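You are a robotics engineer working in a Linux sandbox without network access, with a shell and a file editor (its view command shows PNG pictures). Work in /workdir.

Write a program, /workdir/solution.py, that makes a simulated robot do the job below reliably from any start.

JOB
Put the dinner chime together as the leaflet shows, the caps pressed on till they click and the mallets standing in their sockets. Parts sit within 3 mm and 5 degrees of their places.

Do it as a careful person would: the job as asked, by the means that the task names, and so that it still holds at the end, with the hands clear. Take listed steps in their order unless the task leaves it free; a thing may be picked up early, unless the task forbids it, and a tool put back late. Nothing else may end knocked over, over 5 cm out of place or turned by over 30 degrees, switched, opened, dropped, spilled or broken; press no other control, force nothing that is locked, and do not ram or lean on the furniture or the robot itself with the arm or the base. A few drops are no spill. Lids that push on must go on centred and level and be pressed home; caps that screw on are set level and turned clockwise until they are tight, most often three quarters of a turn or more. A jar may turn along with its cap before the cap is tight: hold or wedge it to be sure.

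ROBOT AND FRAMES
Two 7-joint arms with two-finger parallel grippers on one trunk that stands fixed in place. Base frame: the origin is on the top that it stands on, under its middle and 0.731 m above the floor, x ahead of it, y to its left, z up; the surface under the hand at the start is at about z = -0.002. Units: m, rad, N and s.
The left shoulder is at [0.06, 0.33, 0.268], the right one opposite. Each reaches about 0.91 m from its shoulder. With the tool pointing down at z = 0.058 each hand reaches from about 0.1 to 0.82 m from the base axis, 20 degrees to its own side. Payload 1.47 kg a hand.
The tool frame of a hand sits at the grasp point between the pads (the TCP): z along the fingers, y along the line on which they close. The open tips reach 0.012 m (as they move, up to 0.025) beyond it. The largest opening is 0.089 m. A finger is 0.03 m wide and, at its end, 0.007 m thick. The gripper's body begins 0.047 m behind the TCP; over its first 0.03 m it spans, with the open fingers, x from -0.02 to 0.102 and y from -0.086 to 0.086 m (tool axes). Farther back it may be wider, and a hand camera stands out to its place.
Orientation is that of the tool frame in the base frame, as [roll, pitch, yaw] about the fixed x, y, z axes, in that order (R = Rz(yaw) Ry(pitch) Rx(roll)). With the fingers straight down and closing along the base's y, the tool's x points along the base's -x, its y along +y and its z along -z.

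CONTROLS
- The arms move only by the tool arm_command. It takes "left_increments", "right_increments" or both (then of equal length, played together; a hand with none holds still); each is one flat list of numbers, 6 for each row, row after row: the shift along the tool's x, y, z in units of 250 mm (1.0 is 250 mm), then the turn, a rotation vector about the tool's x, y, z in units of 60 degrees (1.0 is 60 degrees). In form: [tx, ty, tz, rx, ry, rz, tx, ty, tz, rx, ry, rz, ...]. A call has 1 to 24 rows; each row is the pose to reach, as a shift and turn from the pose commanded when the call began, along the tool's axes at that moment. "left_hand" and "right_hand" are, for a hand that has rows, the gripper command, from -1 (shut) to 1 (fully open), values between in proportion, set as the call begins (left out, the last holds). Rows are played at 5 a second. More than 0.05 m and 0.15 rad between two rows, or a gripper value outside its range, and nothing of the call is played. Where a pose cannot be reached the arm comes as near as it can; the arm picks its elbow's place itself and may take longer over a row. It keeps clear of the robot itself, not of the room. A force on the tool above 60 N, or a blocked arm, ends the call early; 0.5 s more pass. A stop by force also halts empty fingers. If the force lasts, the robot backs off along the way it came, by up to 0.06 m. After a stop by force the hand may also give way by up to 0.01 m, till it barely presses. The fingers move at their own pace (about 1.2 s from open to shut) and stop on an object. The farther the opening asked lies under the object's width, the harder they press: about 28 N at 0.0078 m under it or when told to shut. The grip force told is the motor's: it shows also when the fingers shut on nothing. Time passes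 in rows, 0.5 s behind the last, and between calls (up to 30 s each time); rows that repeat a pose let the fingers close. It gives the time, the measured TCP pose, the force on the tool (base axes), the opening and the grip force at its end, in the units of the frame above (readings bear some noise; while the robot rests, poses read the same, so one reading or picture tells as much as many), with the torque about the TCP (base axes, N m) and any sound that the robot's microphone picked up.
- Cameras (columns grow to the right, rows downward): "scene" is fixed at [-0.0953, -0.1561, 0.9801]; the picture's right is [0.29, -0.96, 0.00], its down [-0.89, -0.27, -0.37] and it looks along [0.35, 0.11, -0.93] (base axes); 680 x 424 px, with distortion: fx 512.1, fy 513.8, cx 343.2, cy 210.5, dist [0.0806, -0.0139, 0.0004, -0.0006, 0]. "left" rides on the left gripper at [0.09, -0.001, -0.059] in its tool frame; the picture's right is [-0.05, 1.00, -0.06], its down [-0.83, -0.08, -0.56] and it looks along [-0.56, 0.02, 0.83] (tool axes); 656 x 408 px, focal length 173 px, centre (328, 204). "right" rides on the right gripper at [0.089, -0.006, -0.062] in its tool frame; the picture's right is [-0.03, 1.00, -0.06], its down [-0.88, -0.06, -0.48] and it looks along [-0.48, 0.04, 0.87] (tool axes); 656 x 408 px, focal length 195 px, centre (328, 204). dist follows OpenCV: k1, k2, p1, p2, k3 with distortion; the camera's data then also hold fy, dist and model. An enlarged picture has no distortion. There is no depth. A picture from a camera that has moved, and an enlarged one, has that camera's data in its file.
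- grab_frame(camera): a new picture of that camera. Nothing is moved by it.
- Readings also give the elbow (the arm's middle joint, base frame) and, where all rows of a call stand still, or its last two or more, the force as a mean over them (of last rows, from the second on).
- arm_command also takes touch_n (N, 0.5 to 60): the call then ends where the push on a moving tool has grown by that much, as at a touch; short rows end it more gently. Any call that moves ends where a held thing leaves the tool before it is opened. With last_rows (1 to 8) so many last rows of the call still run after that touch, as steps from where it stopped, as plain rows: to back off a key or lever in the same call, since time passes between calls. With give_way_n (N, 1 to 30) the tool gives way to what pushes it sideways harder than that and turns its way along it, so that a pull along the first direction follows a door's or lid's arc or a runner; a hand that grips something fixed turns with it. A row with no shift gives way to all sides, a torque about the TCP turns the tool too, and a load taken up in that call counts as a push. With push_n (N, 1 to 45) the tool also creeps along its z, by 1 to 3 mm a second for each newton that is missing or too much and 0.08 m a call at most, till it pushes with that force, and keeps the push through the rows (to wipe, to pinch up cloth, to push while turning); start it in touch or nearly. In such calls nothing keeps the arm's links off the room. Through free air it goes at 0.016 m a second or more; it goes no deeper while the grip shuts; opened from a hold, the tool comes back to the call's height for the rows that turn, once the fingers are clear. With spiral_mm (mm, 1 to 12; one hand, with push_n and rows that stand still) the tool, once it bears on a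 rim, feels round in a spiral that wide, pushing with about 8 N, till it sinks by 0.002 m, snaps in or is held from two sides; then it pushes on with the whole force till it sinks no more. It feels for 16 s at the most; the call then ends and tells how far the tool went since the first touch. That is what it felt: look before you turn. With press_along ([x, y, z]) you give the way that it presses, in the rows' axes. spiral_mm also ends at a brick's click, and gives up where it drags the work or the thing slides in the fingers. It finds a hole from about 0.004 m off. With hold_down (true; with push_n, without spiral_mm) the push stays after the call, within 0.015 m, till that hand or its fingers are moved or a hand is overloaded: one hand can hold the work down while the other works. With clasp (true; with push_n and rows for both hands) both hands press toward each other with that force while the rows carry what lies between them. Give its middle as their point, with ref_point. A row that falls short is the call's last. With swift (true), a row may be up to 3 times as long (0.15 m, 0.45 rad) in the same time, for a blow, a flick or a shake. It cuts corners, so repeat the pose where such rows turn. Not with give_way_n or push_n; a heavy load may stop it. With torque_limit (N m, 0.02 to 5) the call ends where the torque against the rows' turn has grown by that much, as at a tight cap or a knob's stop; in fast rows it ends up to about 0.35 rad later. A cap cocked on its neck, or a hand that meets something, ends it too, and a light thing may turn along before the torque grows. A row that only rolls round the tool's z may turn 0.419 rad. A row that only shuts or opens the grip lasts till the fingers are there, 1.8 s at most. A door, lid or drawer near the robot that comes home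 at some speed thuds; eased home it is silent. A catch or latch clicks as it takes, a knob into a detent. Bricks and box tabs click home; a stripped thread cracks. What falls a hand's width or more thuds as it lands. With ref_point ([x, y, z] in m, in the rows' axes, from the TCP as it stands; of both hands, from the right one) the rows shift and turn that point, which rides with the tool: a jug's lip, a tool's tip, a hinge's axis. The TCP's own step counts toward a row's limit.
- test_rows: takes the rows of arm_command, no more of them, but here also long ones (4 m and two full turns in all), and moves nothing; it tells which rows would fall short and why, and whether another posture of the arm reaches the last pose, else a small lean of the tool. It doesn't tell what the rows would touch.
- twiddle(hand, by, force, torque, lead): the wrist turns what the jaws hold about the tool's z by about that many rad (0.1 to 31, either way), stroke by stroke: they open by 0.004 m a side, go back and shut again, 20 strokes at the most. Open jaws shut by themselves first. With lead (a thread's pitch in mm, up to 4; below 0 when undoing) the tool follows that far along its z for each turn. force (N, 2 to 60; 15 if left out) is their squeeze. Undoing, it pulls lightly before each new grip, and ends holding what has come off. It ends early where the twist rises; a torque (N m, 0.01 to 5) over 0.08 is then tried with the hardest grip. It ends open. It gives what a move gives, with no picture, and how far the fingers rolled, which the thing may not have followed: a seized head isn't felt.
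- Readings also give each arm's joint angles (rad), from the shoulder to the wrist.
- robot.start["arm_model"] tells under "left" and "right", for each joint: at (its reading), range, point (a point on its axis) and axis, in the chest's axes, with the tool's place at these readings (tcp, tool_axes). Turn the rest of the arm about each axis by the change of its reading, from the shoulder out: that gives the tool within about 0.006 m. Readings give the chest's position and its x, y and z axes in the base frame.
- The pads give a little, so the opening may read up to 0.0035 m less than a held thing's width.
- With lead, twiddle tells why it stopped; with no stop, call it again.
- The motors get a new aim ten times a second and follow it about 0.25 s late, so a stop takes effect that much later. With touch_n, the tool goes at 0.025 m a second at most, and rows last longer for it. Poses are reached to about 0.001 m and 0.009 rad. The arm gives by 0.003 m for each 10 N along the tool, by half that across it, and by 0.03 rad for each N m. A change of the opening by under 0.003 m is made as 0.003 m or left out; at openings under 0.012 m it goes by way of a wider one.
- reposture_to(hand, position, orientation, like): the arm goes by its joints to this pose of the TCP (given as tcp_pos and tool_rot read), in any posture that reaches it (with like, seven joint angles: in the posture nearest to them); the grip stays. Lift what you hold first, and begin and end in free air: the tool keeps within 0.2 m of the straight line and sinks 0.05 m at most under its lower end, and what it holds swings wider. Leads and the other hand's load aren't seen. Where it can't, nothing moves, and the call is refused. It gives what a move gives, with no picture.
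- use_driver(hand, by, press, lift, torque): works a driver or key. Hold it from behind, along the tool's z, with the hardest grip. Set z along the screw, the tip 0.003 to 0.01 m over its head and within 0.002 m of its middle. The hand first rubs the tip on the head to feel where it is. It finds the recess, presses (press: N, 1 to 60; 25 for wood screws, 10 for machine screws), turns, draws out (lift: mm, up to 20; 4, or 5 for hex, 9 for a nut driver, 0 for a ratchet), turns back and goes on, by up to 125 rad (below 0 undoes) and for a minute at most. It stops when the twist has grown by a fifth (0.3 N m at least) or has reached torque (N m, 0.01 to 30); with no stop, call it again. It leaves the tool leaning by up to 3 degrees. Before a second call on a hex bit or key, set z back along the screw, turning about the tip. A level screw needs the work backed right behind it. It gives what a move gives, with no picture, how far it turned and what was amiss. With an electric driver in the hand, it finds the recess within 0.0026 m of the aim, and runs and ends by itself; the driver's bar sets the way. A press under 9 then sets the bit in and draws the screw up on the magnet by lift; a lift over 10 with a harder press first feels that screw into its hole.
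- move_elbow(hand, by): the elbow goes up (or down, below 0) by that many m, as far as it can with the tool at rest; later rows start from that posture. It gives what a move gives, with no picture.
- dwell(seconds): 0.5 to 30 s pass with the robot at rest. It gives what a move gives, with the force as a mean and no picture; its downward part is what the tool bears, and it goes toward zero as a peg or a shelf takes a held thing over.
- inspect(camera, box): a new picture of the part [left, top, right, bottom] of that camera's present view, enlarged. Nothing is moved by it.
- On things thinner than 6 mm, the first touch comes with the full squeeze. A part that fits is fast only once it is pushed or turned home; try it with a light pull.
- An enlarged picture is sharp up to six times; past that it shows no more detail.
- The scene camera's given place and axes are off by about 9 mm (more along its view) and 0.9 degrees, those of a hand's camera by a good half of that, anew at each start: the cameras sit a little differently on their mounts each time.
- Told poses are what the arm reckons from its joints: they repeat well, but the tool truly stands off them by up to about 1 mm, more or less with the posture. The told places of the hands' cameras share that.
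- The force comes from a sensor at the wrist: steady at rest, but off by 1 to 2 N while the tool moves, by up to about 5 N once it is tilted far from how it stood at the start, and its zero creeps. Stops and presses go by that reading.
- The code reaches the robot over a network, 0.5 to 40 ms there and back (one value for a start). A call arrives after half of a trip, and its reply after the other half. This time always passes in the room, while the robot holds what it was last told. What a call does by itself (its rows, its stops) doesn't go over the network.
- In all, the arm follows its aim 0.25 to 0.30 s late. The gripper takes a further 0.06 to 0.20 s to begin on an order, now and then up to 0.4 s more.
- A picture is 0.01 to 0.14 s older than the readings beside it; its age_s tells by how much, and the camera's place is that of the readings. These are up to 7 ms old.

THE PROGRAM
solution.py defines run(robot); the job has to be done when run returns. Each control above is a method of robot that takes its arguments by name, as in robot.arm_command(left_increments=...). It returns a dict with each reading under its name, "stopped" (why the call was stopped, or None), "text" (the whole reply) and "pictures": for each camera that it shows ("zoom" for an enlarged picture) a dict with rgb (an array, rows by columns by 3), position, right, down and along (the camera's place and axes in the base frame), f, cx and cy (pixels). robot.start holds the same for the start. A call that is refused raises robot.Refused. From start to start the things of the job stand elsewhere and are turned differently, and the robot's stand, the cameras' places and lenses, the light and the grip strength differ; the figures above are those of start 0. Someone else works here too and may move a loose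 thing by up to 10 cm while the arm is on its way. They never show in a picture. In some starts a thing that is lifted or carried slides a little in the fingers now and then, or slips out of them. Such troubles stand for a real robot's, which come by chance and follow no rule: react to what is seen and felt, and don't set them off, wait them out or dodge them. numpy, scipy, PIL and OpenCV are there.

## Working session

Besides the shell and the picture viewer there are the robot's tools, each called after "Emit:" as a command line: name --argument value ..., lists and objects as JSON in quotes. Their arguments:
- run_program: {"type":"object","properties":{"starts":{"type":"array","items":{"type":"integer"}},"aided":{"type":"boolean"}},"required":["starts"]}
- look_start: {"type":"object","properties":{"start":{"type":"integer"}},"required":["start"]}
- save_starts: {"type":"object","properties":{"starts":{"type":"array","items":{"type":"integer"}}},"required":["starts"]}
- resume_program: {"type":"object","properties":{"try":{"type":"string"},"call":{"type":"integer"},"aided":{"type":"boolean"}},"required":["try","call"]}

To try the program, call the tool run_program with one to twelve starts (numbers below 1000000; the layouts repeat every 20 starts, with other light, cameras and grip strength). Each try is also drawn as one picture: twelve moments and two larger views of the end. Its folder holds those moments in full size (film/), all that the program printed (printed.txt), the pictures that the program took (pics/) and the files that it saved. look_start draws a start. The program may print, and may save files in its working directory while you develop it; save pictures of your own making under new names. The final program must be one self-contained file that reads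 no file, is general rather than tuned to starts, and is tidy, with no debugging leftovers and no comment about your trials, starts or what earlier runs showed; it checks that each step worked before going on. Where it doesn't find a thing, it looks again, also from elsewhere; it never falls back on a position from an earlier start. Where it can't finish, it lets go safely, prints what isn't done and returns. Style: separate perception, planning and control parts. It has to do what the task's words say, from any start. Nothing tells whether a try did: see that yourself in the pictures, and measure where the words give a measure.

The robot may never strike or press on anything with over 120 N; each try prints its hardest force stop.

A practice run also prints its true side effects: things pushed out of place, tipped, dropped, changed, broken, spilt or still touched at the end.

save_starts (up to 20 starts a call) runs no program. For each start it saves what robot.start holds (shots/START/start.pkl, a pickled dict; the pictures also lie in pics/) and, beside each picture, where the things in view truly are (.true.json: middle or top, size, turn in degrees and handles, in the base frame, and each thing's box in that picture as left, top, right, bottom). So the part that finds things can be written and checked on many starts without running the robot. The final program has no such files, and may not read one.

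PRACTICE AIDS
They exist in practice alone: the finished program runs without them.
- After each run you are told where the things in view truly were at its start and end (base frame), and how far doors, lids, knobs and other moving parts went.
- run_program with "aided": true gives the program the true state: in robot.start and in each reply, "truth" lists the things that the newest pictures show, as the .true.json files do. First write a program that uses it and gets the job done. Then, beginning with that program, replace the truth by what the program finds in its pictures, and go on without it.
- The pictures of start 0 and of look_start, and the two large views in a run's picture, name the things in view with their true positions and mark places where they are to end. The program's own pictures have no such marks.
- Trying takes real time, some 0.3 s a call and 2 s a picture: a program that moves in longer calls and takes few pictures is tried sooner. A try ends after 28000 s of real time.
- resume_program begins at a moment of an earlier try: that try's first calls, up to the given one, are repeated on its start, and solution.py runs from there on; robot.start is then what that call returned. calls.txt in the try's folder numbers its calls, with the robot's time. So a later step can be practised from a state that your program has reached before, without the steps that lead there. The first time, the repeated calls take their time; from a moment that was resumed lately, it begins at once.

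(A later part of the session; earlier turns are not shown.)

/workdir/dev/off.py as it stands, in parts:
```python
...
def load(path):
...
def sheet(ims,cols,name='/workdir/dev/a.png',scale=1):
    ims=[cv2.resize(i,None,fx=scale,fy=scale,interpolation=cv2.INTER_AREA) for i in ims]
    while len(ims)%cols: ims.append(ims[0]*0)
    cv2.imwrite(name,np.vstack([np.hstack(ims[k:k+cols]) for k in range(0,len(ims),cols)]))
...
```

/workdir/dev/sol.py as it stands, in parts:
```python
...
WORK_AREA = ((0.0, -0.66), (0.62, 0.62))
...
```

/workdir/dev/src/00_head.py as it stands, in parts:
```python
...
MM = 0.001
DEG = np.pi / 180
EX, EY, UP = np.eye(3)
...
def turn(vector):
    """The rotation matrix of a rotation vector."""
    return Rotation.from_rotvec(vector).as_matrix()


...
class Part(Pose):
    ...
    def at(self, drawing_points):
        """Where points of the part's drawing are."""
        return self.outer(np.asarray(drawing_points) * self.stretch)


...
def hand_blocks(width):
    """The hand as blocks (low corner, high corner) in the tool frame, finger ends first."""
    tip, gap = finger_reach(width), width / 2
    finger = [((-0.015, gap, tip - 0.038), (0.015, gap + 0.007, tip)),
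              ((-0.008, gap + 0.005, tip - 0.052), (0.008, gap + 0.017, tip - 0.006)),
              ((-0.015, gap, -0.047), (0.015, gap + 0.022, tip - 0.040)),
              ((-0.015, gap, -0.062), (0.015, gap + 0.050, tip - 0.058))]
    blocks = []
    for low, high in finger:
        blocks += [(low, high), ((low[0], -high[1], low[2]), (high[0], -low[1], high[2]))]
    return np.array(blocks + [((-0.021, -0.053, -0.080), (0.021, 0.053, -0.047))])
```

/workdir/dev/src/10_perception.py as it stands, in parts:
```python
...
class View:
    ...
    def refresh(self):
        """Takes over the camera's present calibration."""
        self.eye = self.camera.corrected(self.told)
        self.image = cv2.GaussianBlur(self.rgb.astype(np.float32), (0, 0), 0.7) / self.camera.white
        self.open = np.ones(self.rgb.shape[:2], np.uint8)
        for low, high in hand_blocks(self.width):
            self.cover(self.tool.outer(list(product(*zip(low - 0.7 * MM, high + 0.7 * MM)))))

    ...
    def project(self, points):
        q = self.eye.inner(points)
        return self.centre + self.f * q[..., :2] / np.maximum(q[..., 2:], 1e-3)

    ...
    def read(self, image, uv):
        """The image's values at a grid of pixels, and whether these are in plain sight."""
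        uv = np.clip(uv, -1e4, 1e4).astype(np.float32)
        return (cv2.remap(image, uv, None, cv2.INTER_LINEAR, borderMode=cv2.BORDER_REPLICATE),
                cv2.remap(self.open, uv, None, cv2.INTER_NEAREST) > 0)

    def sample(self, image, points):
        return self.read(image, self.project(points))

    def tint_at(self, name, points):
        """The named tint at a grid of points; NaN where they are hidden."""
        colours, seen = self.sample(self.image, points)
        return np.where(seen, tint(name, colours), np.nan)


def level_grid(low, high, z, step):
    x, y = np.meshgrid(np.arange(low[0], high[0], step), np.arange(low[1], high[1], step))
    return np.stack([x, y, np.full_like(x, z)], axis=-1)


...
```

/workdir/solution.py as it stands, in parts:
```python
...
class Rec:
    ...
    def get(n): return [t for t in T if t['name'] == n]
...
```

View /workdir/dev/a.png

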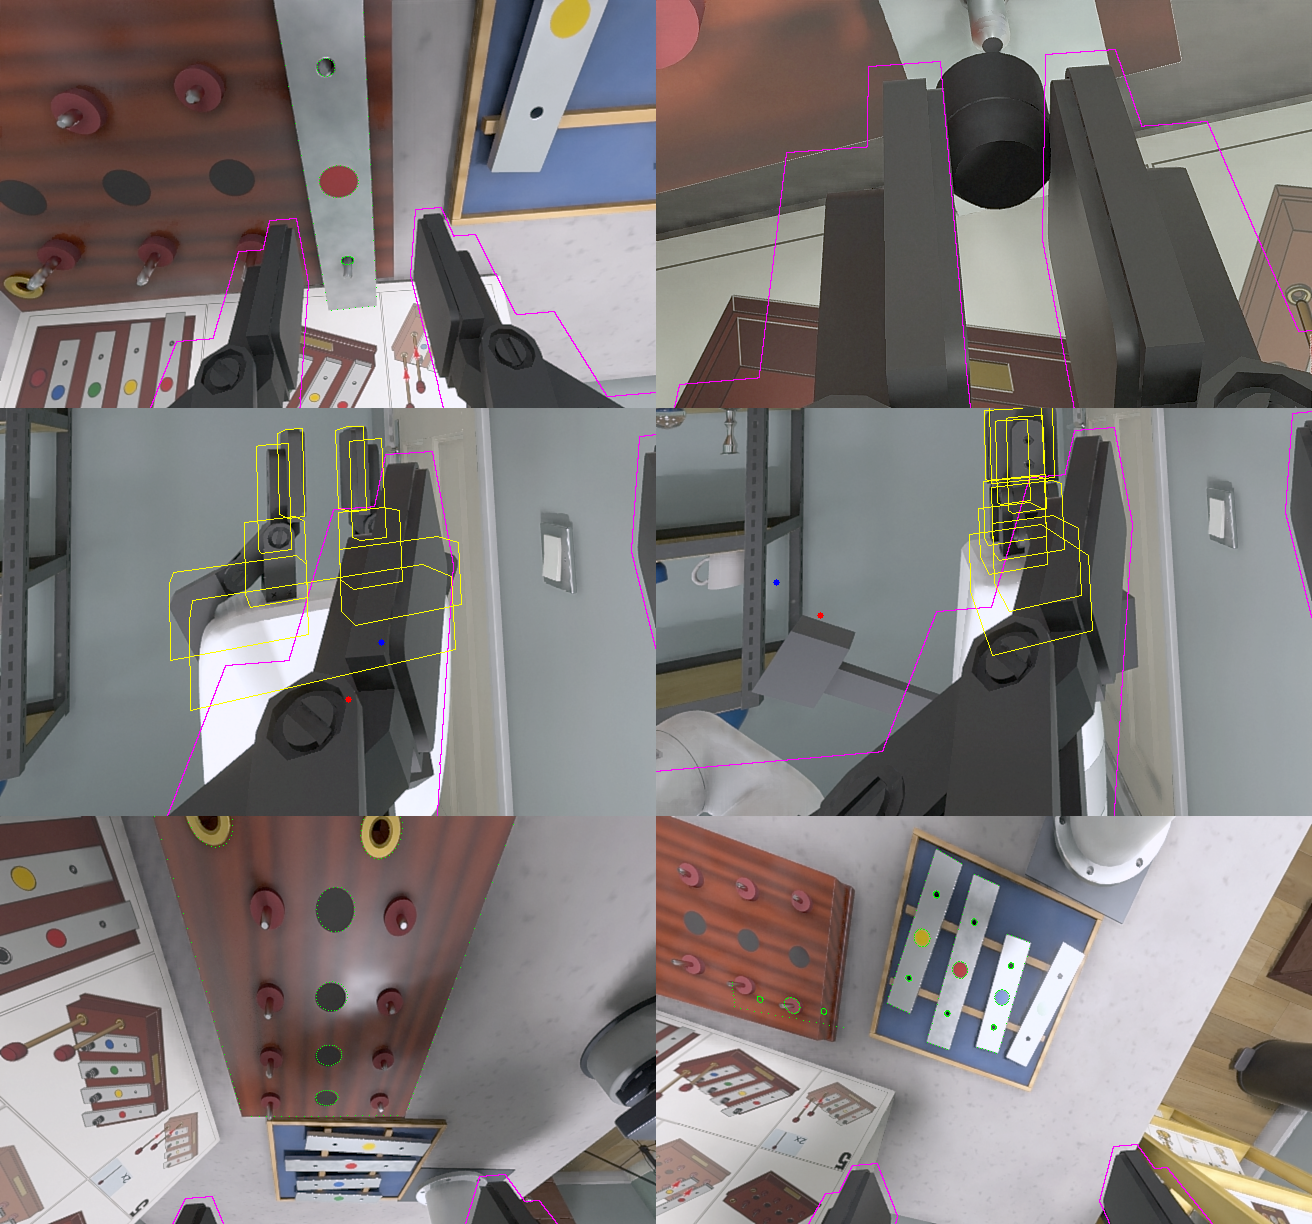

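```bash
cd /workdir/dev && python3 t1.py 3 4 5 6 7 8 9 | grep -v -e bars -e caps -e "mal " -e '^t ' | cut -c1-130; cat > src/20_obstacles.py <<'EOF'
# =============================================================================
# Perception: what else stands about
# =============================================================================

def standing_things(views, table):
    """Points on the edges of whatever stands on the work top, where the views agree on them."""
    step = 4 * MM
    heights = table + np.arange(0, 0.34, 6 * MM)
    area = ((0.1, -0.75), (0.8, 0.7))
    shades = [cv2.GaussianBlur(np.log(view.image.mean(2) + 15), (0, 0), view.f / 300) for view in views]

    def mean(image):
        return cv2.blur(image, (7, 7))

    agreement = []
    for z in heights:
        grid = level_grid(*area, z, step)
        total, squares, count = 0, 0, 0
        for view, shade in zip(views, shades):
            flat, seen = view.sample(shade, grid)
            drop = view.eye.p[2] - z
            seen &= np.linalg.norm(grid[..., :2] - view.eye.p[:2], axis=-1) < 3.5 * drop
            seen = cv2.erode(seen.astype(np.uint8), np.ones((7, 7)))
            slope = np.dstack([cv2.Sobel(flat, cv2.CV_32F, *d) for d in ((1, 0), (0, 1))]) / 8
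            slope *= (seen / np.sqrt(mean((slope ** 2).sum(2)) + 0.012 ** 2))[..., None]
            total, squares, count = total + slope, squares + (slope ** 2).sum(2), count + seen.astype(np.float32)
        shared = ((total ** 2).sum(2) - squares) / np.maximum(count * (count - 1), 12)
        agreement.append(np.where(shared > 0.3, mean(shared), 0))
    agreement = np.array(agreement)
    layer, row, column = np.nonzero(agreement > 0.3)
    points = np.column_stack([grid[row, column, :2], heights[layer]])
    merit = agreement[layer, row, column]
    votes, chances = np.zeros((2, len(points)))
    for view in views:
        seen = view.sample(view.open, points[None, :32000])[1][0] if False else in_sight(view, points)
        u, v = view.project(points[seen]).round().astype(int).T
        best = np.zeros(view.open.shape, np.float32)
        np.maximum.at(best, (v, u), merit[seen])
        chances += seen
        votes[seen] += merit[seen] > 0.9 * cv2.dilate(best, np.ones((5, 5)))[v, u]
    points = points[(votes >= 0.6 * chances) & (points[:, 2] > table + 0.03)]
    return points[cKDTree(points).query_ball_point(points, 0.02, return_length=True) >= 8]


def in_sight(view, points):
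    u, v = view.project(points).round().astype(int).T
    inside = (u >= 0) & (u < view.open.shape[1]) & (v >= 0) & (v < view.open.shape[0])
    inside[inside] = view.open[v[inside], u[inside]] > 0
    return inside


def tray_woodwork(views, table, tall):
    """Points on the pale wooden rims, rails and rests of the trays."""
    found = []
    for height in (12 * MM * tall, 21 * MM * tall):
        grid = level_grid(*WORK_AREA, table + height, 2.5 * MM)
        pale = np.array([view.tint_at('yellow', grid) for view in views])
        found.append(grid[((pale > 0.05).sum(0) >= 2) & ~(pale < 0.04).any(0)])
    return np.concatenate(found)


EOF
sed -i 's/        seen = view.sample(view.open, points\[None, :32000\])\[1\]\[0\] if False else in_sight(view, points)/        seen = in_sight(view, points)/' src/20_obstacles.py
python3 - <<'EOF'
s=open('src/00_head.py').read()
s=s.replace("((-0.008, gap + 0.005, tip - 0.052), (0.008, gap + 0.017, tip - 0.006))","((-0.007, gap + 0.005, tip - 0.052), (0.007, gap + 0.014, tip - 0.007))")
s=s.replace("((-0.015, gap, -0.047), (0.015, gap + 0.022, tip - 0.040))","((-0.015, gap, -0.047), (0.015, gap + 0.018, tip - 0.038))")
s=s.replace("(0.015, gap + 0.050, tip - 0.058)","(0.015, gap + 0.046, tip - 0.056)")
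open('src/00_head.py','w').write(s)
EOF
cat > t3.py <<'EOF'
from off import *
ims=[]
for s in (0,1,2,3,4,7,8,9):
    cal,kit=pickle.load(open(f'cal{s}.pkl','rb'))
    d,cams,views=load(f'../runs/007_start{s}/rec.pkl')
    for k,c in cams.items(): c.error,c.white=cal[k]
    for v in views: v.refresh()
    t0=time.time(); table=kit.p[2]-.044*kit.tall
    P=standing_things([v for v in views if v.tag=='wide'],table); t1=time.time()
    W=tray_woodwork([v for v in views if v.tag=='side'],table,kit.tall)
    print(s,len(P),len(W),round(t1-t0,1))
    im=np.zeros((320,600,3),np.uint8); px=lambda p:(int(300-p[1]*400),int(330-p[0]*400))
    lut=cv2.applyColorMap(np.arange(256,dtype=np.uint8)[None],cv2.COLORMAP_JET)[0]
    for p in W: cv2.circle(im,px(p),0,(200,200,200))
    for p in P[np.argsort(P[:,2])]: cv2.circle(im,px(p),1,[int(c) for c in lut[int(p[2]/.35*255)]],-1)
    T={t['name']:t for e in d['log'] for t in (e.get('truth') or [])}
    for n in('leaflet','clothes basket','chime box'):
        t=T[n]; R=turn(UP*t['yaw']*DEG)
        cv2.polylines(im,[np.array([px(t['centre']+R@(np.array(t['size'])*[a,b,0]/2)) for a,b in((1,1),(1,-1),(-1,-1),(-1,1))])],True,(255,0,255))
    ims.append(im)
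sheet(ims,2)
EOF
python3 t3.py
```

```text
== 3 [0.255, 0.074] -85.0 0.984 top 40.8 h 1.062
left white [0.993 1.01  0.995] wide 0.94 [0.98, 1.0, 0.97, None]
    [255.458  73.674  40.511] -85.26 0.9775 0.98 [-0.184 -5.161 -5.44   3.835 -5.026 -3.531]
right white [1.003 1.032 0.965] wide 0.96 [1.0, 0.96, 0.97, 0.97]
    [255.459  73.785  40.319] -85.04 0.9809 0.98 [ 2.284 -0.854 -2.462 -1.62   1.093 -8.245]
== 4 [0.275, 0.001] 9.0 0.914 top 38.5 h 0.875
left white [1.034 1.003 0.963] wide 0.96 [1.0, 1.0, 0.97, 1.0]
    [274.792   1.721  37.662] 9.26 0.9187 0.99 [-4.946  3.449 -5.729 -2.98   0.44   4.277]
right white [0.993 1.024 0.983] wide 0.98 [1.0, 0.92, 0.98, 0.97]
    [275.512   1.707  38.234] 9.31 0.91 0.97 [ 3.976 -4.944 -2.626  1.746 -0.444  0.776]
== 5 [0.263, -0.069] -88.0 0.914 top 29.3 h 0.894
left white [1.035 1.016 0.949] wide 0.98 [1.0, 0.98, 0.96, None]
    [262.322 -68.518  28.966] -87.79 0.9187 0.98 [ 1.784 -1.392  1.286  4.513  4.004 -3.973]
== 6 [0.274, -0.091] -95.0 0.996 top 39.3 h 1.075
left white [1.037 1.025 0.939] wide 0.98 [0.99, None, 0.89, None]
    [273.969 -90.628  45.666] -94.8 0.9974 0.94 [ 0.936  4.6    3.186 -0.201 -0.759 -0.736]
== 7 [0.211, -0.009] 48.0 0.947 top 37.8 h 1.019
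left white [1.047 1.048 0.906] wide 1.0 [0.97, 0.96, None, 0.88]
    [210.593  -9.49   37.553] 47.55 0.9304 0.97 [ 4.959 -7.896 -1.065 10.086 -4.179 -0.685]
right white [1.051 1.045 0.904] wide None [1.0, 0.93, None, None]
    [210.416 -10.051  39.139] 48.14 0.9461 0.96 [ 1.199 -4.979 -2.046  6.333 -3.858 -1.291]
== 8 [0.265, -0.021] -5.0 0.943 top 42.1 h 0.956
left white [0.981 1.052 0.967] wide 1.0 [0.93, 0.99, 0.91, 0.98]
    [265.936 -20.566  41.259] -5.21 0.9463 0.96 [-4.834  0.469 -1.295 -1.459  7.563  6.767]
right white [1.021 0.989 0.99 ] wide 0.92 [0.99, 0.95, 0.95, 0.99]
    [264.954 -20.518  41.208] -5.06 0.9416 0.97 [ -0.658  -1.813 -10.26   -8.28    8.304  -1.904]
== 9 [0.275, -0.032] 3.0 0.967 top 34.3 h 0.894
left white [1.009 1.052 0.939] wide 0.98 [0.97, 1.0, 0.88, 0.99]
    [274.315 -32.095  32.871] 2.51 0.9836 0.96 [ 5.315  2.506  7.2    3.538 -8.78  -0.71 ]
right white [1.053 1.025 0.922] wide 0.96 [0.96, 0.92, 0.95, 0.95]
    [275.23  -31.842  33.751] 3.18 0.9789 0.95 [ 2.356 -1.163  1.413  2.902 -4.4   -7.432]
0 6875 11796 2.6
1 4662 5437 2.5
2 4921 22632 2.5
3 4926 13929 2.5
4 5277 12039 2.5
7 7417 9361 2.5
8 7456 14025 2.7
9 6582 11736 2.8
```

View /workdir/dev/a.png

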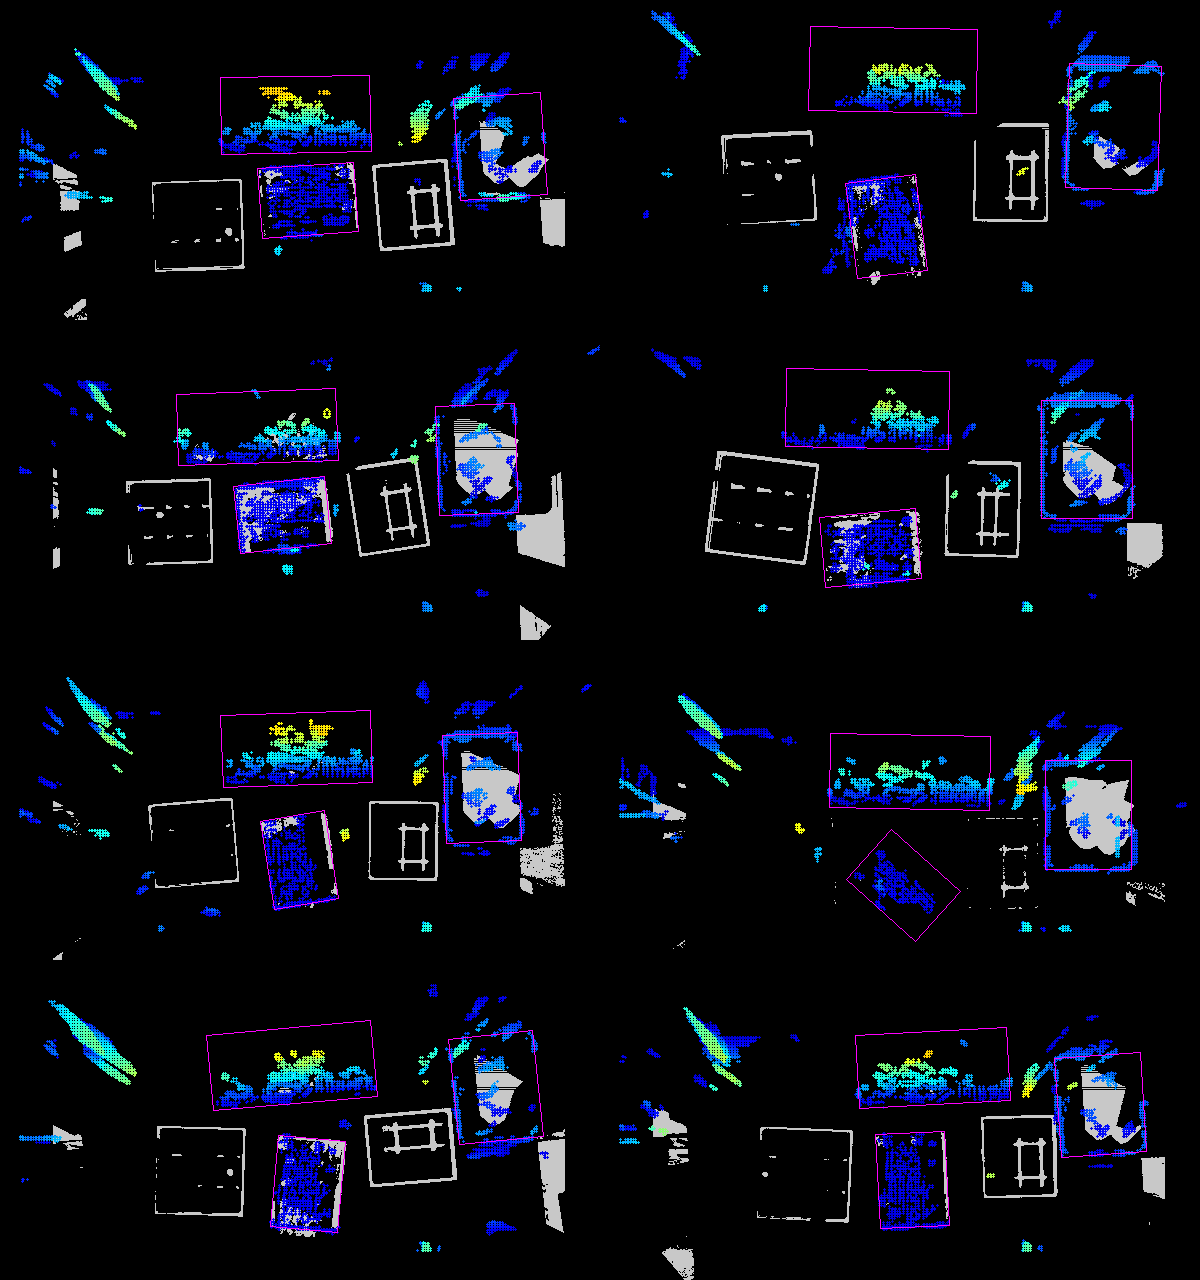

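```bash
cd /workdir; ls; ls dev dev/src runs; cat dev/src/00_head.py
```

```text
dev
pics
runs
shots
solution.py
start0
dev:
a.png
b.png
ba0.pkl
ba0.py
cal0.pkl
cal1.pkl
cal2.pkl
cal3.pkl
cal4.pkl
cal5.pkl
cal6.pkl
cal7.pkl
cal8.pkl
cal9.pkl
geo.py
lib0.py
m0.png
m1.png
m2.png
m3.png
m4.png
meas.py
mont.py
o_left0.png
o_left4.png
o_right0.png
o_right4.png
off.py
sol.py
src
t1.py
t2.py
t3.py

dev/src:
00_head.py
10_perception.py
20_obstacles.py

runs:
002_start1
003_start0
004_start0
005_start0
006_start0
007_start0
007_start1
007_start2
007_start3
007_start4
007_start5
007_start6
007_start7
007_start8
007_start9
"""Puts the dinner chime together: four tone bars, four caps and two mallets.

The file has four parts: the shapes of the kit and the hand, perception (pictures
to poses), planning (poses to tool paths) and control (moves, checks, retries).
Units are m, rad and N; places are in the base frame unless said otherwise.
"""
from dataclasses import dataclass, replace
from itertools import permutations, product

import cv2
import numpy as np
from scipy.ndimage import gaussian_filter1d
from scipy.spatial import cKDTree
from scipy.spatial.transform import Rotation

MM = 0.001
DEG = np.pi / 180
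EX, EY, UP = np.eye(3)


# =============================================================================
# Shapes
# =============================================================================

def unit(v):
    return v / np.maximum(np.linalg.norm(v, axis=-1, keepdims=True), 1e-12)


def turn(vector):
    """The rotation matrix of a rotation vector."""
    return Rotation.from_rotvec(vector).as_matrix()


def turn_of(matrix):
    """The rotation vector of a rotation matrix."""
    return Rotation.from_matrix(matrix).as_rotvec()


def swing(a, b):
    """The least rotation that takes the unit vector a to b."""
    axis = np.cross(a, b)
    if np.linalg.norm(axis) < 1e-9:
        axis = np.cross(a, EX if abs(a[0]) < 0.9 else EY)
    return turn(unit(axis) * np.arccos(np.clip(a @ b, -1, 1)))


def compass(n):
    """n level unit vectors, evenly spread."""
    angles = np.arange(n) * 2 * np.pi / n
    return np.column_stack([np.cos(angles), np.sin(angles), np.zeros(n)])


@dataclass(frozen=True, eq=False)
class Pose:
    p: np.ndarray
    R: np.ndarray

    def outer(self, points):
        """Points of this frame, told in the frame that it stands in."""
        return self.p + np.asarray(points) @ self.R.T

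    def inner(self, points):
        return (np.asarray(points) - self.p) @ self.R

    def carrying(self, other):
        """A pose or part of this frame, told in the frame that it stands in."""
        return replace(other, p=self.outer(other.p), R=self.R @ other.R)

    def seeing(self, other):
        return replace(other, p=self.inner(other.p), R=self.R.T @ other.R)

    def shifted(self, by):
        return replace(self, p=self.p + by)


@dataclass(frozen=True, eq=False)
class Part(Pose):
    """A part of the kit. Its drawing is stretched by `wide` in x and y, by `tall` in z."""
    kind: str = ''
    wide: float = 1.0
    tall: float = 1.0
    match: float = 0.0

    @property
    def stretch(self):
        return np.array([self.wide, self.wide, self.tall]) * MM

    def at(self, drawing_points):
        """Where points of the part's drawing are."""
        return self.outer(np.asarray(drawing_points) * self.stretch)


# The drawings are in mm. Box: origin in the middle of its top, y toward the tall pins.
BOX_HALF = (118, 85)
BOX_HEIGHT = 44
FELT_TOP, SHORT_PIN_TOP, TALL_PIN_TOP = 6, 15, 25
SOCKETS = ((100, 60, 2), (100, -20, 2))
SOCKET_DEPTH = 32
# Bars, in the leaflet's order: origin in the middle of the spotted face, x along them.
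# Their holes fit only the pair of pins that stands at their slot's x.
BAR_LENGTH = {'red': 190, 'yellow': 168, 'green': 150, 'blue': 134}
SLOT_X = {'red': -90, 'yellow': -38, 'green': 14, 'blue': 66}
HOLE_X = {colour: 0.276 * length for colour, length in BAR_LENGTH.items()}
BAR_WIDTH, BAR_THICK = 30, 8
# Turned parts, as (z, radius). Cap: origin in its middle, open toward -z.
# Mallet: origin at the end of its shaft.
CAP = ((-7.5, 8), (5, 8), (7.5, 6))
SHAFT = ((0, 2.8), (1.5, 4), (136, 4))
HEAD = ((136, 7), (139, 10.7), (148, 12), (157, 10.7), (160, 6))
HEAD_Z = 148


def finger_reach(width):
    """How far the finger tips stand beyond the TCP at this opening."""
    return np.sqrt(0.055 ** 2 - (width / 2 - 0.009) ** 2) - 0.030


def hand_blocks(width):
    """The hand as blocks (low corner, high corner) in the tool frame, finger ends first."""
    tip, gap = finger_reach(width), width / 2
    finger = [((-0.015, gap, tip - 0.038), (0.015, gap + 0.007, tip)),
              ((-0.007, gap + 0.005, tip - 0.052), (0.007, gap + 0.014, tip - 0.007)),
              ((-0.015, gap, -0.047), (0.015, gap + 0.018, tip - 0.038)),
              ((-0.015, gap, -0.062), (0.015, gap + 0.046, tip - 0.056))]
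    blocks = []
    for low, high in finger:
        blocks += [(low, high), ((low[0], -high[1], low[2]), (high[0], -low[1], high[2]))]
    return np.array(blocks + [((-0.021, -0.053, -0.080), (0.021, 0.053, -0.047))])
```

```bash
cd /workdir; cat dev/src/10_perception.py
```

```text
# =============================================================================
# Perception: cameras
# =============================================================================

WORK_AREA = ((0.0, -0.66), (0.62, 0.62))


def camera_pose(picture):
    u, _, vt = np.linalg.svd(np.column_stack([picture[k] for k in ('right', 'down', 'along')]))
    return Pose(np.array(picture['position'], float), u @ vt)


class Camera:
    """A hand's camera: its mount as told, the error of that, and its white balance."""

    def __init__(self, picture, tool):
        self.told_mount = tool.seeing(camera_pose(picture))
        self.f = picture['f']
        self.size = np.array(picture['rgb'].shape[1::-1])
        self.error = np.zeros(6)
        self.white = np.ones(3, np.float32)

    def corrected(self, told):
        return told.carrying(Pose(self.error[:3], turn(self.error[3:])))

    @property
    def mount(self):
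        return self.corrected(self.told_mount)

    def window(self, tool, points):
        """The box of the picture that holds these points, for enlarging."""
        q = self.mount.inner(tool.inner(points))
        uv = np.clip(self.size / 2 + self.f * q[:, :2] / np.maximum(q[:, 2:], 0.01), 0, self.size)
        share = np.clip((np.ptp(uv, axis=0) / self.size).max(), 1 / 6, 1)
        half = share * self.size / 2
        middle = np.clip((uv.min(0) + uv.max(0)) / 2, half, self.size - half)
        return [int(round(x)) for x in np.r_[middle - half, middle + half]]

    def balance(self, view):
        """Takes the commonest tint of the work top for white."""
        colours, seen = view.sample(view.rgb.astype(np.float32), level_grid(*WORK_AREA, 0, 0.005))
        colours = colours[seen] + 1
        colours = colours[(colours.min(1) > np.median(colours.min(1))) & (colours.max(1) < 250)]
        if len(colours) > 100:
            self.white = np.median(colours / colours.mean(1, keepdims=True), axis=0)


def tint(name, colours):
    """How strongly these colours show the named material; higher is more so."""
    r, g, b = np.moveaxis(colours, -1, 0)
    total = r + g + b + 25
    if name == 'dark':
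        return -0.2 * np.log(colours.max(-1) + 12) - 0.6 * np.ptp(colours, axis=-1) / total
    if name == 'grey':
        return -np.ptp(colours, axis=-1) / total
    return {'red': lambda: r - np.maximum(g, b), 'yellow': lambda: np.minimum(r, g) - b,
            'green': lambda: g - np.maximum(r, b), 'blue': lambda: b - np.maximum(r, g)}[name]() / total


class View:
    """A picture of a hand's camera, with what is needed to measure in it."""

    def __init__(self, picture, camera, tool, width):
        self.rgb, self.camera, self.tool, self.width = picture['rgb'], camera, tool, width
        self.told = camera_pose(picture)
        self.f = picture['f']
        self.centre = np.array([picture['cx'], picture['cy']]) - 0.5
        self.refresh()

    def refresh(self):
        """Takes over the camera's present calibration."""
        self.eye = self.camera.corrected(self.told)
        self.image = cv2.GaussianBlur(self.rgb.astype(np.float32), (0, 0), 0.7) / self.camera.white
        self.open = np.ones(self.rgb.shape[:2], np.uint8)
        for low, high in hand_blocks(self.width):
            self.cover(self.tool.outer(list(product(*zip(low - 0.7 * MM, high + 0.7 * MM)))))

    def cover(self, points):
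        """Marks as hidden what lies behind the convex hull of these points."""
        points = points[self.eye.inner(points)[:, 2] > 0.005]
        if len(points) > 2:
            cv2.fillConvexPoly(self.open, cv2.convexHull(self.project(points).round().astype(np.int32)), 0)

    def project(self, points):
        q = self.eye.inner(points)
        return self.centre + self.f * q[..., :2] / np.maximum(q[..., 2:], 1e-3)

    def on_level(self, uv, z):
        ray = self.eye.R @ np.append((uv - self.centre) / self.f, 1)
        return self.eye.p + ray * (z - self.eye.p[2]) / ray[2]

    def pixels_per_metre(self, point):
        return self.f / max(self.eye.inner(point)[2], 0.03)

    def read(self, image, uv):
        """The image's values at a grid of pixels, and whether these are in plain sight."""
        uv = np.clip(uv, -1e4, 1e4).astype(np.float32)
        return (cv2.remap(image, uv, None, cv2.INTER_LINEAR, borderMode=cv2.BORDER_REPLICATE),
                cv2.remap(self.open, uv, None, cv2.INTER_NEAREST) > 0)

    def sample(self, image, points):
        return self.read(image, self.project(points))

    def tint_at(self, name, points):
        """The named tint at a grid of points; NaN where they are hidden."""
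        colours, seen = self.sample(self.image, points)
        return np.where(seen, tint(name, colours), np.nan)


def level_grid(low, high, z, step):
    x, y = np.meshgrid(np.arange(low[0], high[0], step), np.arange(low[1], high[1], step))
    return np.stack([x, y, np.full_like(x, z)], axis=-1)


# =============================================================================
# Perception: fitting a part's outline to the edges in pictures
# =============================================================================
# An outline is a list of strokes: (drawing points, points just ahead of them on
# the stroke, a point inside, the tint that is stronger inside or None).

def circle_stroke(centre, radius, name, n=32):
    rim = compass(n) * radius
    return centre + rim, centre + rim @ turn(0.02 * UP).T, np.array(centre, float), name


def face_strokes(part, view, half, name):
    """The edges of a part's top face behind which its sides are hidden."""
    eye = part.inner(view.eye.p) / part.stretch
    strokes = []
    for axis, sign in product((0, 1), (1, -1)):
        if half[axis] - sign * eye[axis] > (0.15 if part.kind == 'box' else 0.02) * eye[2]:
            along = np.eye(3)[1 - axis]
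            span = np.linspace(-0.9, 0.9, max(8, int(half[1 - axis] / 4))) * half[1 - axis]
            points = sign * half[axis] * np.eye(3)[axis] + span[:, None] * along
            strokes.append((points, points + 0.2 * along, np.zeros(3), name))
    return strokes


def turned_points(profile, n=48):
    return np.concatenate([compass(n) * radius + z * UP for z, radius in profile])


def silhouette_stroke(part, view, profile, name, n):
    """The silhouette of a convex turned shape."""
    points = turned_points(profile)
    uv = view.project(part.at(points))
    hull = cv2.convexHull(uv.astype(np.float32), returnPoints=False).ravel()
    hull = np.append(hull, hull[0])
    way = np.append(0, np.cumsum(np.linalg.norm(np.diff(points[hull], axis=0), axis=1) ** 0.8))
    marks = np.arange(n) / n * way[-1]
    here, ahead = (np.column_stack([np.interp(m, way, c) for c in points[hull].T])
                   for m in (marks, marks + 0.05))
    return here, ahead, points.mean(0), name


def outline(part, view, covered=()):
    """A part's strokes in this view; `covered` names the box's slots that bear a bar."""
    if part.kind == 'box':
        strokes = [circle_stroke(socket, 10, 'yellow') for socket in SOCKETS]
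        strokes += [circle_stroke((x, 0, 0), 10.8, 'grey') for c, x in SLOT_X.items() if c not in covered]
        eye = part.inner(view.eye.p) / part.stretch
        for points, ahead, inside, name in face_strokes(part, view, BOX_HALF, 'red'):
            free = np.ones(len(points), bool)
            for colour, z in product(covered, (FELT_TOP, FELT_TOP + BAR_THICK)):
                x, y, _ = (points + (eye - points) * z / eye[2]).T
                free &= (abs(x - SLOT_X[colour]) > BAR_WIDTH / 2 + 3) | (abs(y) > BAR_LENGTH[colour] / 2 + 4)
            if free.any():
                strokes.append((points[free], ahead[free], inside, name))
        return strokes
    if part.kind == 'cap':
        return [silhouette_stroke(part, view, CAP, 'dark', 80)]
    if part.kind == 'mallet':
        points, ahead, inside, name = silhouette_stroke(part, view, SHAFT, 'yellow', 140)
        free = points[:, 2] < SHAFT[-1][0] - 10
        return [(points[free], ahead[free], inside, name), silhouette_stroke(part, view, HEAD, 'red', 40)]
    holes = [circle_stroke((sign * HOLE_X[part.kind], 0, 0), 3.3, None, 24) for sign in (1, -1)]
    return ([circle_stroke((0, 0, 0), 9, part.kind)] + holes
            + face_strokes(part, view, (BAR_LENGTH[part.kind] / 2, BAR_WIDTH / 2), None))


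def trace_edges(part, view, strokes, reach):
    """Seeks an edge within `reach` across each point of the strokes.

    Gives, for the points in plain sight, the drawing points, the edges' pixels, the
    outward normals in the picture and whether an edge was found.
    """
    span = max(2.5, reach * view.pixels_per_metre(part.p))
    offsets = np.arange(-np.ceil(span) - 3, np.ceil(span) + 3.1, 0.5)
    traced = []
    for points, ahead, inside, name in strokes:
        uv = view.project(part.at(points))
        along = unit(view.project(part.at(ahead)) - uv)
        normal = along[:, ::-1] * (1, -1)
        normal *= np.where(np.sum(normal * (uv - view.project(part.at(inside))), axis=1) < 0, -1, 1)[:, None]
        grid = uv[:, None] + normal[:, None] * offsets[:, None]
        colours = np.mean([view.read(view.image, grid + k * along[:, None])[0] for k in (-1, 0, 1)], axis=0)
        seen = view.read(view.image, grid)[1]
        slope = np.linalg.norm(gaussian_filter1d(colours, 1.5, axis=1, order=1), axis=2)
        strength = slope / (np.linalg.norm(colours.mean(1), axis=1)[:, None] + 20)
        merit = strength * np.exp(-0.5 * (offsets / span) ** 2)
        if name:
            level = tint(name, colours)
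            merit *= np.clip((np.roll(level, 5, axis=1) - np.roll(level, -5, axis=1)) / 0.04, 0, 1)
        merit *= (strength >= np.roll(strength, 1, axis=1)) & (strength > np.roll(strength, -1, axis=1))
        merit *= (abs(offsets) <= span) & np.roll(seen, 4, axis=1) & np.roll(seen, -4, axis=1)
        rows, best = np.arange(len(uv)), np.clip(merit.argmax(1), 1, len(offsets) - 2)
        before, peak, after = (strength[rows, best + k] for k in (-1, 0, 1))
        offset = offsets[best] + 0.25 * (after - before) / np.maximum(2 * peak - before - after, 1e-9)
        found = merit[rows, best] > 0.006
        plain = seen[:, abs(offsets) <= 2].all(1)
        edge = uv + normal * np.where(found, offset, 0)[:, None]
        traced.append((points[plain], edge[plain], normal[plain], found[plain]))
    return [np.concatenate(column) for column in zip(*traced)]


def fit(part, views, doubt, reaches=(3 * MM, 1.5 * MM, 0.8 * MM), covered=(), axes=np.eye(3),
        prior=None, camera=None, hints=None):
    """Moves a part till its outline lies on the edges in the views.

    `doubt` tells how far it may be from `prior` (itself, if none is given): three shifts
    and three turns along `axes`, then its two stretches. Each view may be off a little by
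    itself. With `camera`, that camera's error is fitted too, and `hints` tell where each
    view shows the part to begin with. The result's `match` is the share of the outline in
    sight that lies on an edge.
    """
    prior = prior or part
    n = 14 if camera else 8
    spread = list(doubt) + ([4 * MM] * 3 + [0.6 * DEG] * 3 if camera else [])
    for view in views:
        spread += [0.25 * MM * view.pixels_per_metre(part.p)] * 2 + [0.4]
    spread = np.maximum(spread, 1e-7)
    x = np.zeros(len(spread))
    x[:8] = np.r_[(part.p - prior.p) @ axes, turn_of(part.R @ prior.R.T) @ axes,
                  part.wide - prior.wide, part.tall - prior.tall]
    if camera:
        x[8:14] = camera.error

    def posed(x):
        if camera:
            camera.error = x[8:14].copy()
            for view in views:
                view.eye = camera.corrected(view.told)
        return replace(prior, p=prior.p + axes @ x[:3], R=turn(axes @ x[3:6]) @ prior.R,
                       wide=prior.wide + x[6], tall=prior.tall + x[7])

    def misses(x):
        now = posed(x)
        return np.concatenate([np.sum((view.project(now.at(points)) + own[:2] - edge) * normal, axis=1) + own[2]
                               for view, (points, edge, normal, _), own
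                               in zip(views, traces, x[n:].reshape(-1, 3))])

    for k, reach in enumerate(reaches):
        guesses = hints if hints and k == 0 else [posed(x)] * len(views)
        traces = [trace_edges(guess, view, outline(guess, view, covered), reach)
                  for guess, view in zip(guesses, views)]
        found = np.concatenate([trace[3] for trace in traces])
        if found.sum() < 12:
            return replace(part, match=0.0)
        fine = np.concatenate([np.full(len(trace[3]), max(0.6, 0.15 * MM * view.pixels_per_metre(part.p)))
                               for trace, view in zip(traces, views)])
        for _ in range(5):
            miss = misses(x)
            tolerance = np.maximum(fine, 1.5 * np.median(abs(miss[found])))
            weight = found / (1 + (miss / tolerance) ** 2) / fine ** 2
            slopes = np.column_stack([(misses(x + 0.01 * step) - miss) / 0.01 for step in np.diag(spread)])
            normal_matrix = slopes.T @ (slopes * weight[:, None]) + np.eye(len(x))
            x = x - spread * np.linalg.solve(normal_matrix, slopes.T @ (weight * miss) + x / spread)
    return replace(posed(x), match=float(np.mean(found & (abs(misses(x)) < 2 * fine))))


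# =============================================================================
# Perception: finding the parts
# =============================================================================

def round_things(view, name, z, inner, outer, least, area=WORK_AREA, gaps=1):
    """Places at height z where a tint is stronger at the radius `inner` than at `outer`,
    all round but for `gaps` of twelve directions; the clearest come first."""
    step = 1.25 * MM
    grid = level_grid(*area, z, step)
    colours, seen = view.sample(view.image, grid)
    level = tint(name, cv2.GaussianBlur(colours, (0, 0), 0.9))

    def ring(image, radius):
        return np.array([np.roll(image, np.round(-d[1::-1] * radius / step).astype(int), (0, 1))
                         for d in compass(12)])

    contrast = np.where(ring(seen, outer), ring(level, inner) - ring(level, outer), -1).astype(np.float32)
    worst = np.partition(contrast, gaps, axis=0)[gaps]
    score = cv2.GaussianBlur(np.maximum(worst, 0) * seen, (0, 0), 1.2)
    rows, columns = np.nonzero((score == cv2.dilate(score, np.ones((11, 11)))) & (score > least))
    order = np.argsort(-score[rows, columns])[:14]
    return grid[rows[order], columns[order]]


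def find_box(view, like=None, covered=()):
    """The chime box, known by its two brass sockets and its row of sound holes or bars."""
    z = like.p[2] if like else BOX_HEIGHT * MM - 0.004
    rings = round_things(view, 'yellow', z + 2 * MM, 7.5 * MM, 14 * MM, 0.02, gaps=2)
    span = np.subtract(*SOCKETS)
    wood = np.array([[(x, y, 0) for x in (-64, -12, 40, 104) for y in (-74, -48, 20)]])
    best = None
    for a, b in permutations(rings, 2):
        wide = np.linalg.norm(a - b) / (np.linalg.norm(span) * MM)
        if not 0.8 < wide < 1.3:
            continue
        box = Part(np.zeros(3), turn(UP * (np.arctan2(*(a - b)[1::-1]) - np.pi / 2)), 'box', wide,
                   like.tall if like else 1.0)
        box = box.shifted(a - box.at(SOCKETS[0]))
        if np.mean(view.tint_at('red', box.at(wood)) > 0.03) < 0.5:
            continue
        doubt = (0.01, 0.01, 1 * MM, 0, 0, 0.1, 0.002 if like else 0.1, 0)
        box = fit(box, [view], doubt, (5 * MM, 3 * MM, 1.5 * MM), covered,
                  prior=replace(box, wide=like.wide) if like else None)
        if box.match > (best.match if best else 0.5):
            best = box
    return best


def find_bars(view, colour, kit, z, area=WORK_AREA):
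    """Bars that lie about at height z: a spot of this colour on metal, between two holes."""
    bars = []
    ways = compass(240)[:120]
    for spot in round_things(view, colour, z, 5 * MM, 12.5 * MM * kit.wide, 0.025, area)[:5]:
        holes = spot + np.stack([ways, -ways], axis=1) * HOLE_X[colour] * MM * kit.wide
        beside = np.max([view.tint_at('dark', holes + d * 8 * MM) for d in compass(6)], axis=0)
        depth = np.nan_to_num(view.tint_at('dark', holes) - beside)
        way = ways[np.argmax(gaussian_filter1d(depth.min(1) + 0.3 * depth.sum(1), 1, mode='wrap'))]
        bar = Part(spot, swing(EX, way), colour, kit.wide, kit.tall)
        bars.append(fit(bar, [view], (0.01, 0.01, 0.01, 2 * DEG, 2 * DEG, 0.1, 0.001, 0)))
    return sorted((bar for bar in bars if bar.match > 0.6), key=lambda bar: -bar.match)


def find_mallets(view, kit, z, area=WORK_AREA):
    """Lying mallets with their axes about at height z: a red head on a pale wooden shaft."""
    mallets = []
    ways = compass(360)
    aside = np.cross(UP, ways)[:, None] * 8 * MM
    for head in round_things(view, 'red', z, 6 * MM, 17 * MM * kit.wide, 0.04, area, gaps=3)[:8]:
        shaft = head + ways[:, None] * np.linspace(20, HEAD_Z - 8, 40)[:, None] * MM * kit.tall
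        ridge = view.tint_at('yellow', shaft) - np.maximum(view.tint_at('yellow', shaft + aside),
                                                           view.tint_at('yellow', shaft - aside))
        score = gaussian_filter1d(np.clip(np.nan_to_num(ridge) / 0.06, 0, 1).mean(1), 1, mode='wrap')
        if score.max() > 0.4:
            mallet = Part(np.zeros(3), swing(UP, -ways[score.argmax()]), 'mallet', kit.wide, kit.tall)
            mallet = mallet.shifted(head - mallet.at((0, 0, HEAD_Z)))
            mallets.append(fit(with_shaft_end(mallet, view), [view], (0.01, 0.01, 0.004, 0.02, 0.02, 0.1, 0, 0.05)))
    return sorted((mallet for mallet in mallets if mallet.match > 0.55), key=lambda mallet: -mallet.match)


def with_shaft_end(mallet, view):
    """The mallet, stretched from its head to where the wood of its shaft ends."""
    head, lengths = mallet.at((0, 0, HEAD_Z)), np.arange(0.10, 0.20, 0.5 * MM)
    wood = view.tint_at('yellow', (head - lengths[:, None] * mallet.R[:, 2])[None])[0]
    if np.isnan(wood[:24]).any():
        return mallet
    ends = np.flatnonzero(gaussian_filter1d(wood, 1.5)[24:] < 0.3 * np.median(wood[:24]))
    if not len(ends):
        return mallet
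    length = lengths[24 + ends[0]]
    return replace(mallet, p=head - length * mallet.R[:, 2], tall=length / (HEAD_Z * MM))


def find_caps(view, kit, z, area=WORK_AREA):
    """Things with their middles about at height z that are black and the size of a cap."""
    caps = []
    for place in round_things(view, 'dark', z, 4 * MM, 14 * MM * kit.wide, 0.035, area, gaps=3):
        cap = fit(Part(place, np.eye(3), 'cap', kit.wide, kit.tall), [view], (0.01, 0.01, 0.003, 0, 0, 0, 0, 0))
        inside = cap.at([compass(8) * 4])
        if cap.match > 0.5 and np.mean(view.tint_at('grey', inside) > -0.08) > 0.7:
            caps.append(cap)
    return sorted(caps, key=lambda cap: -cap.match)
```

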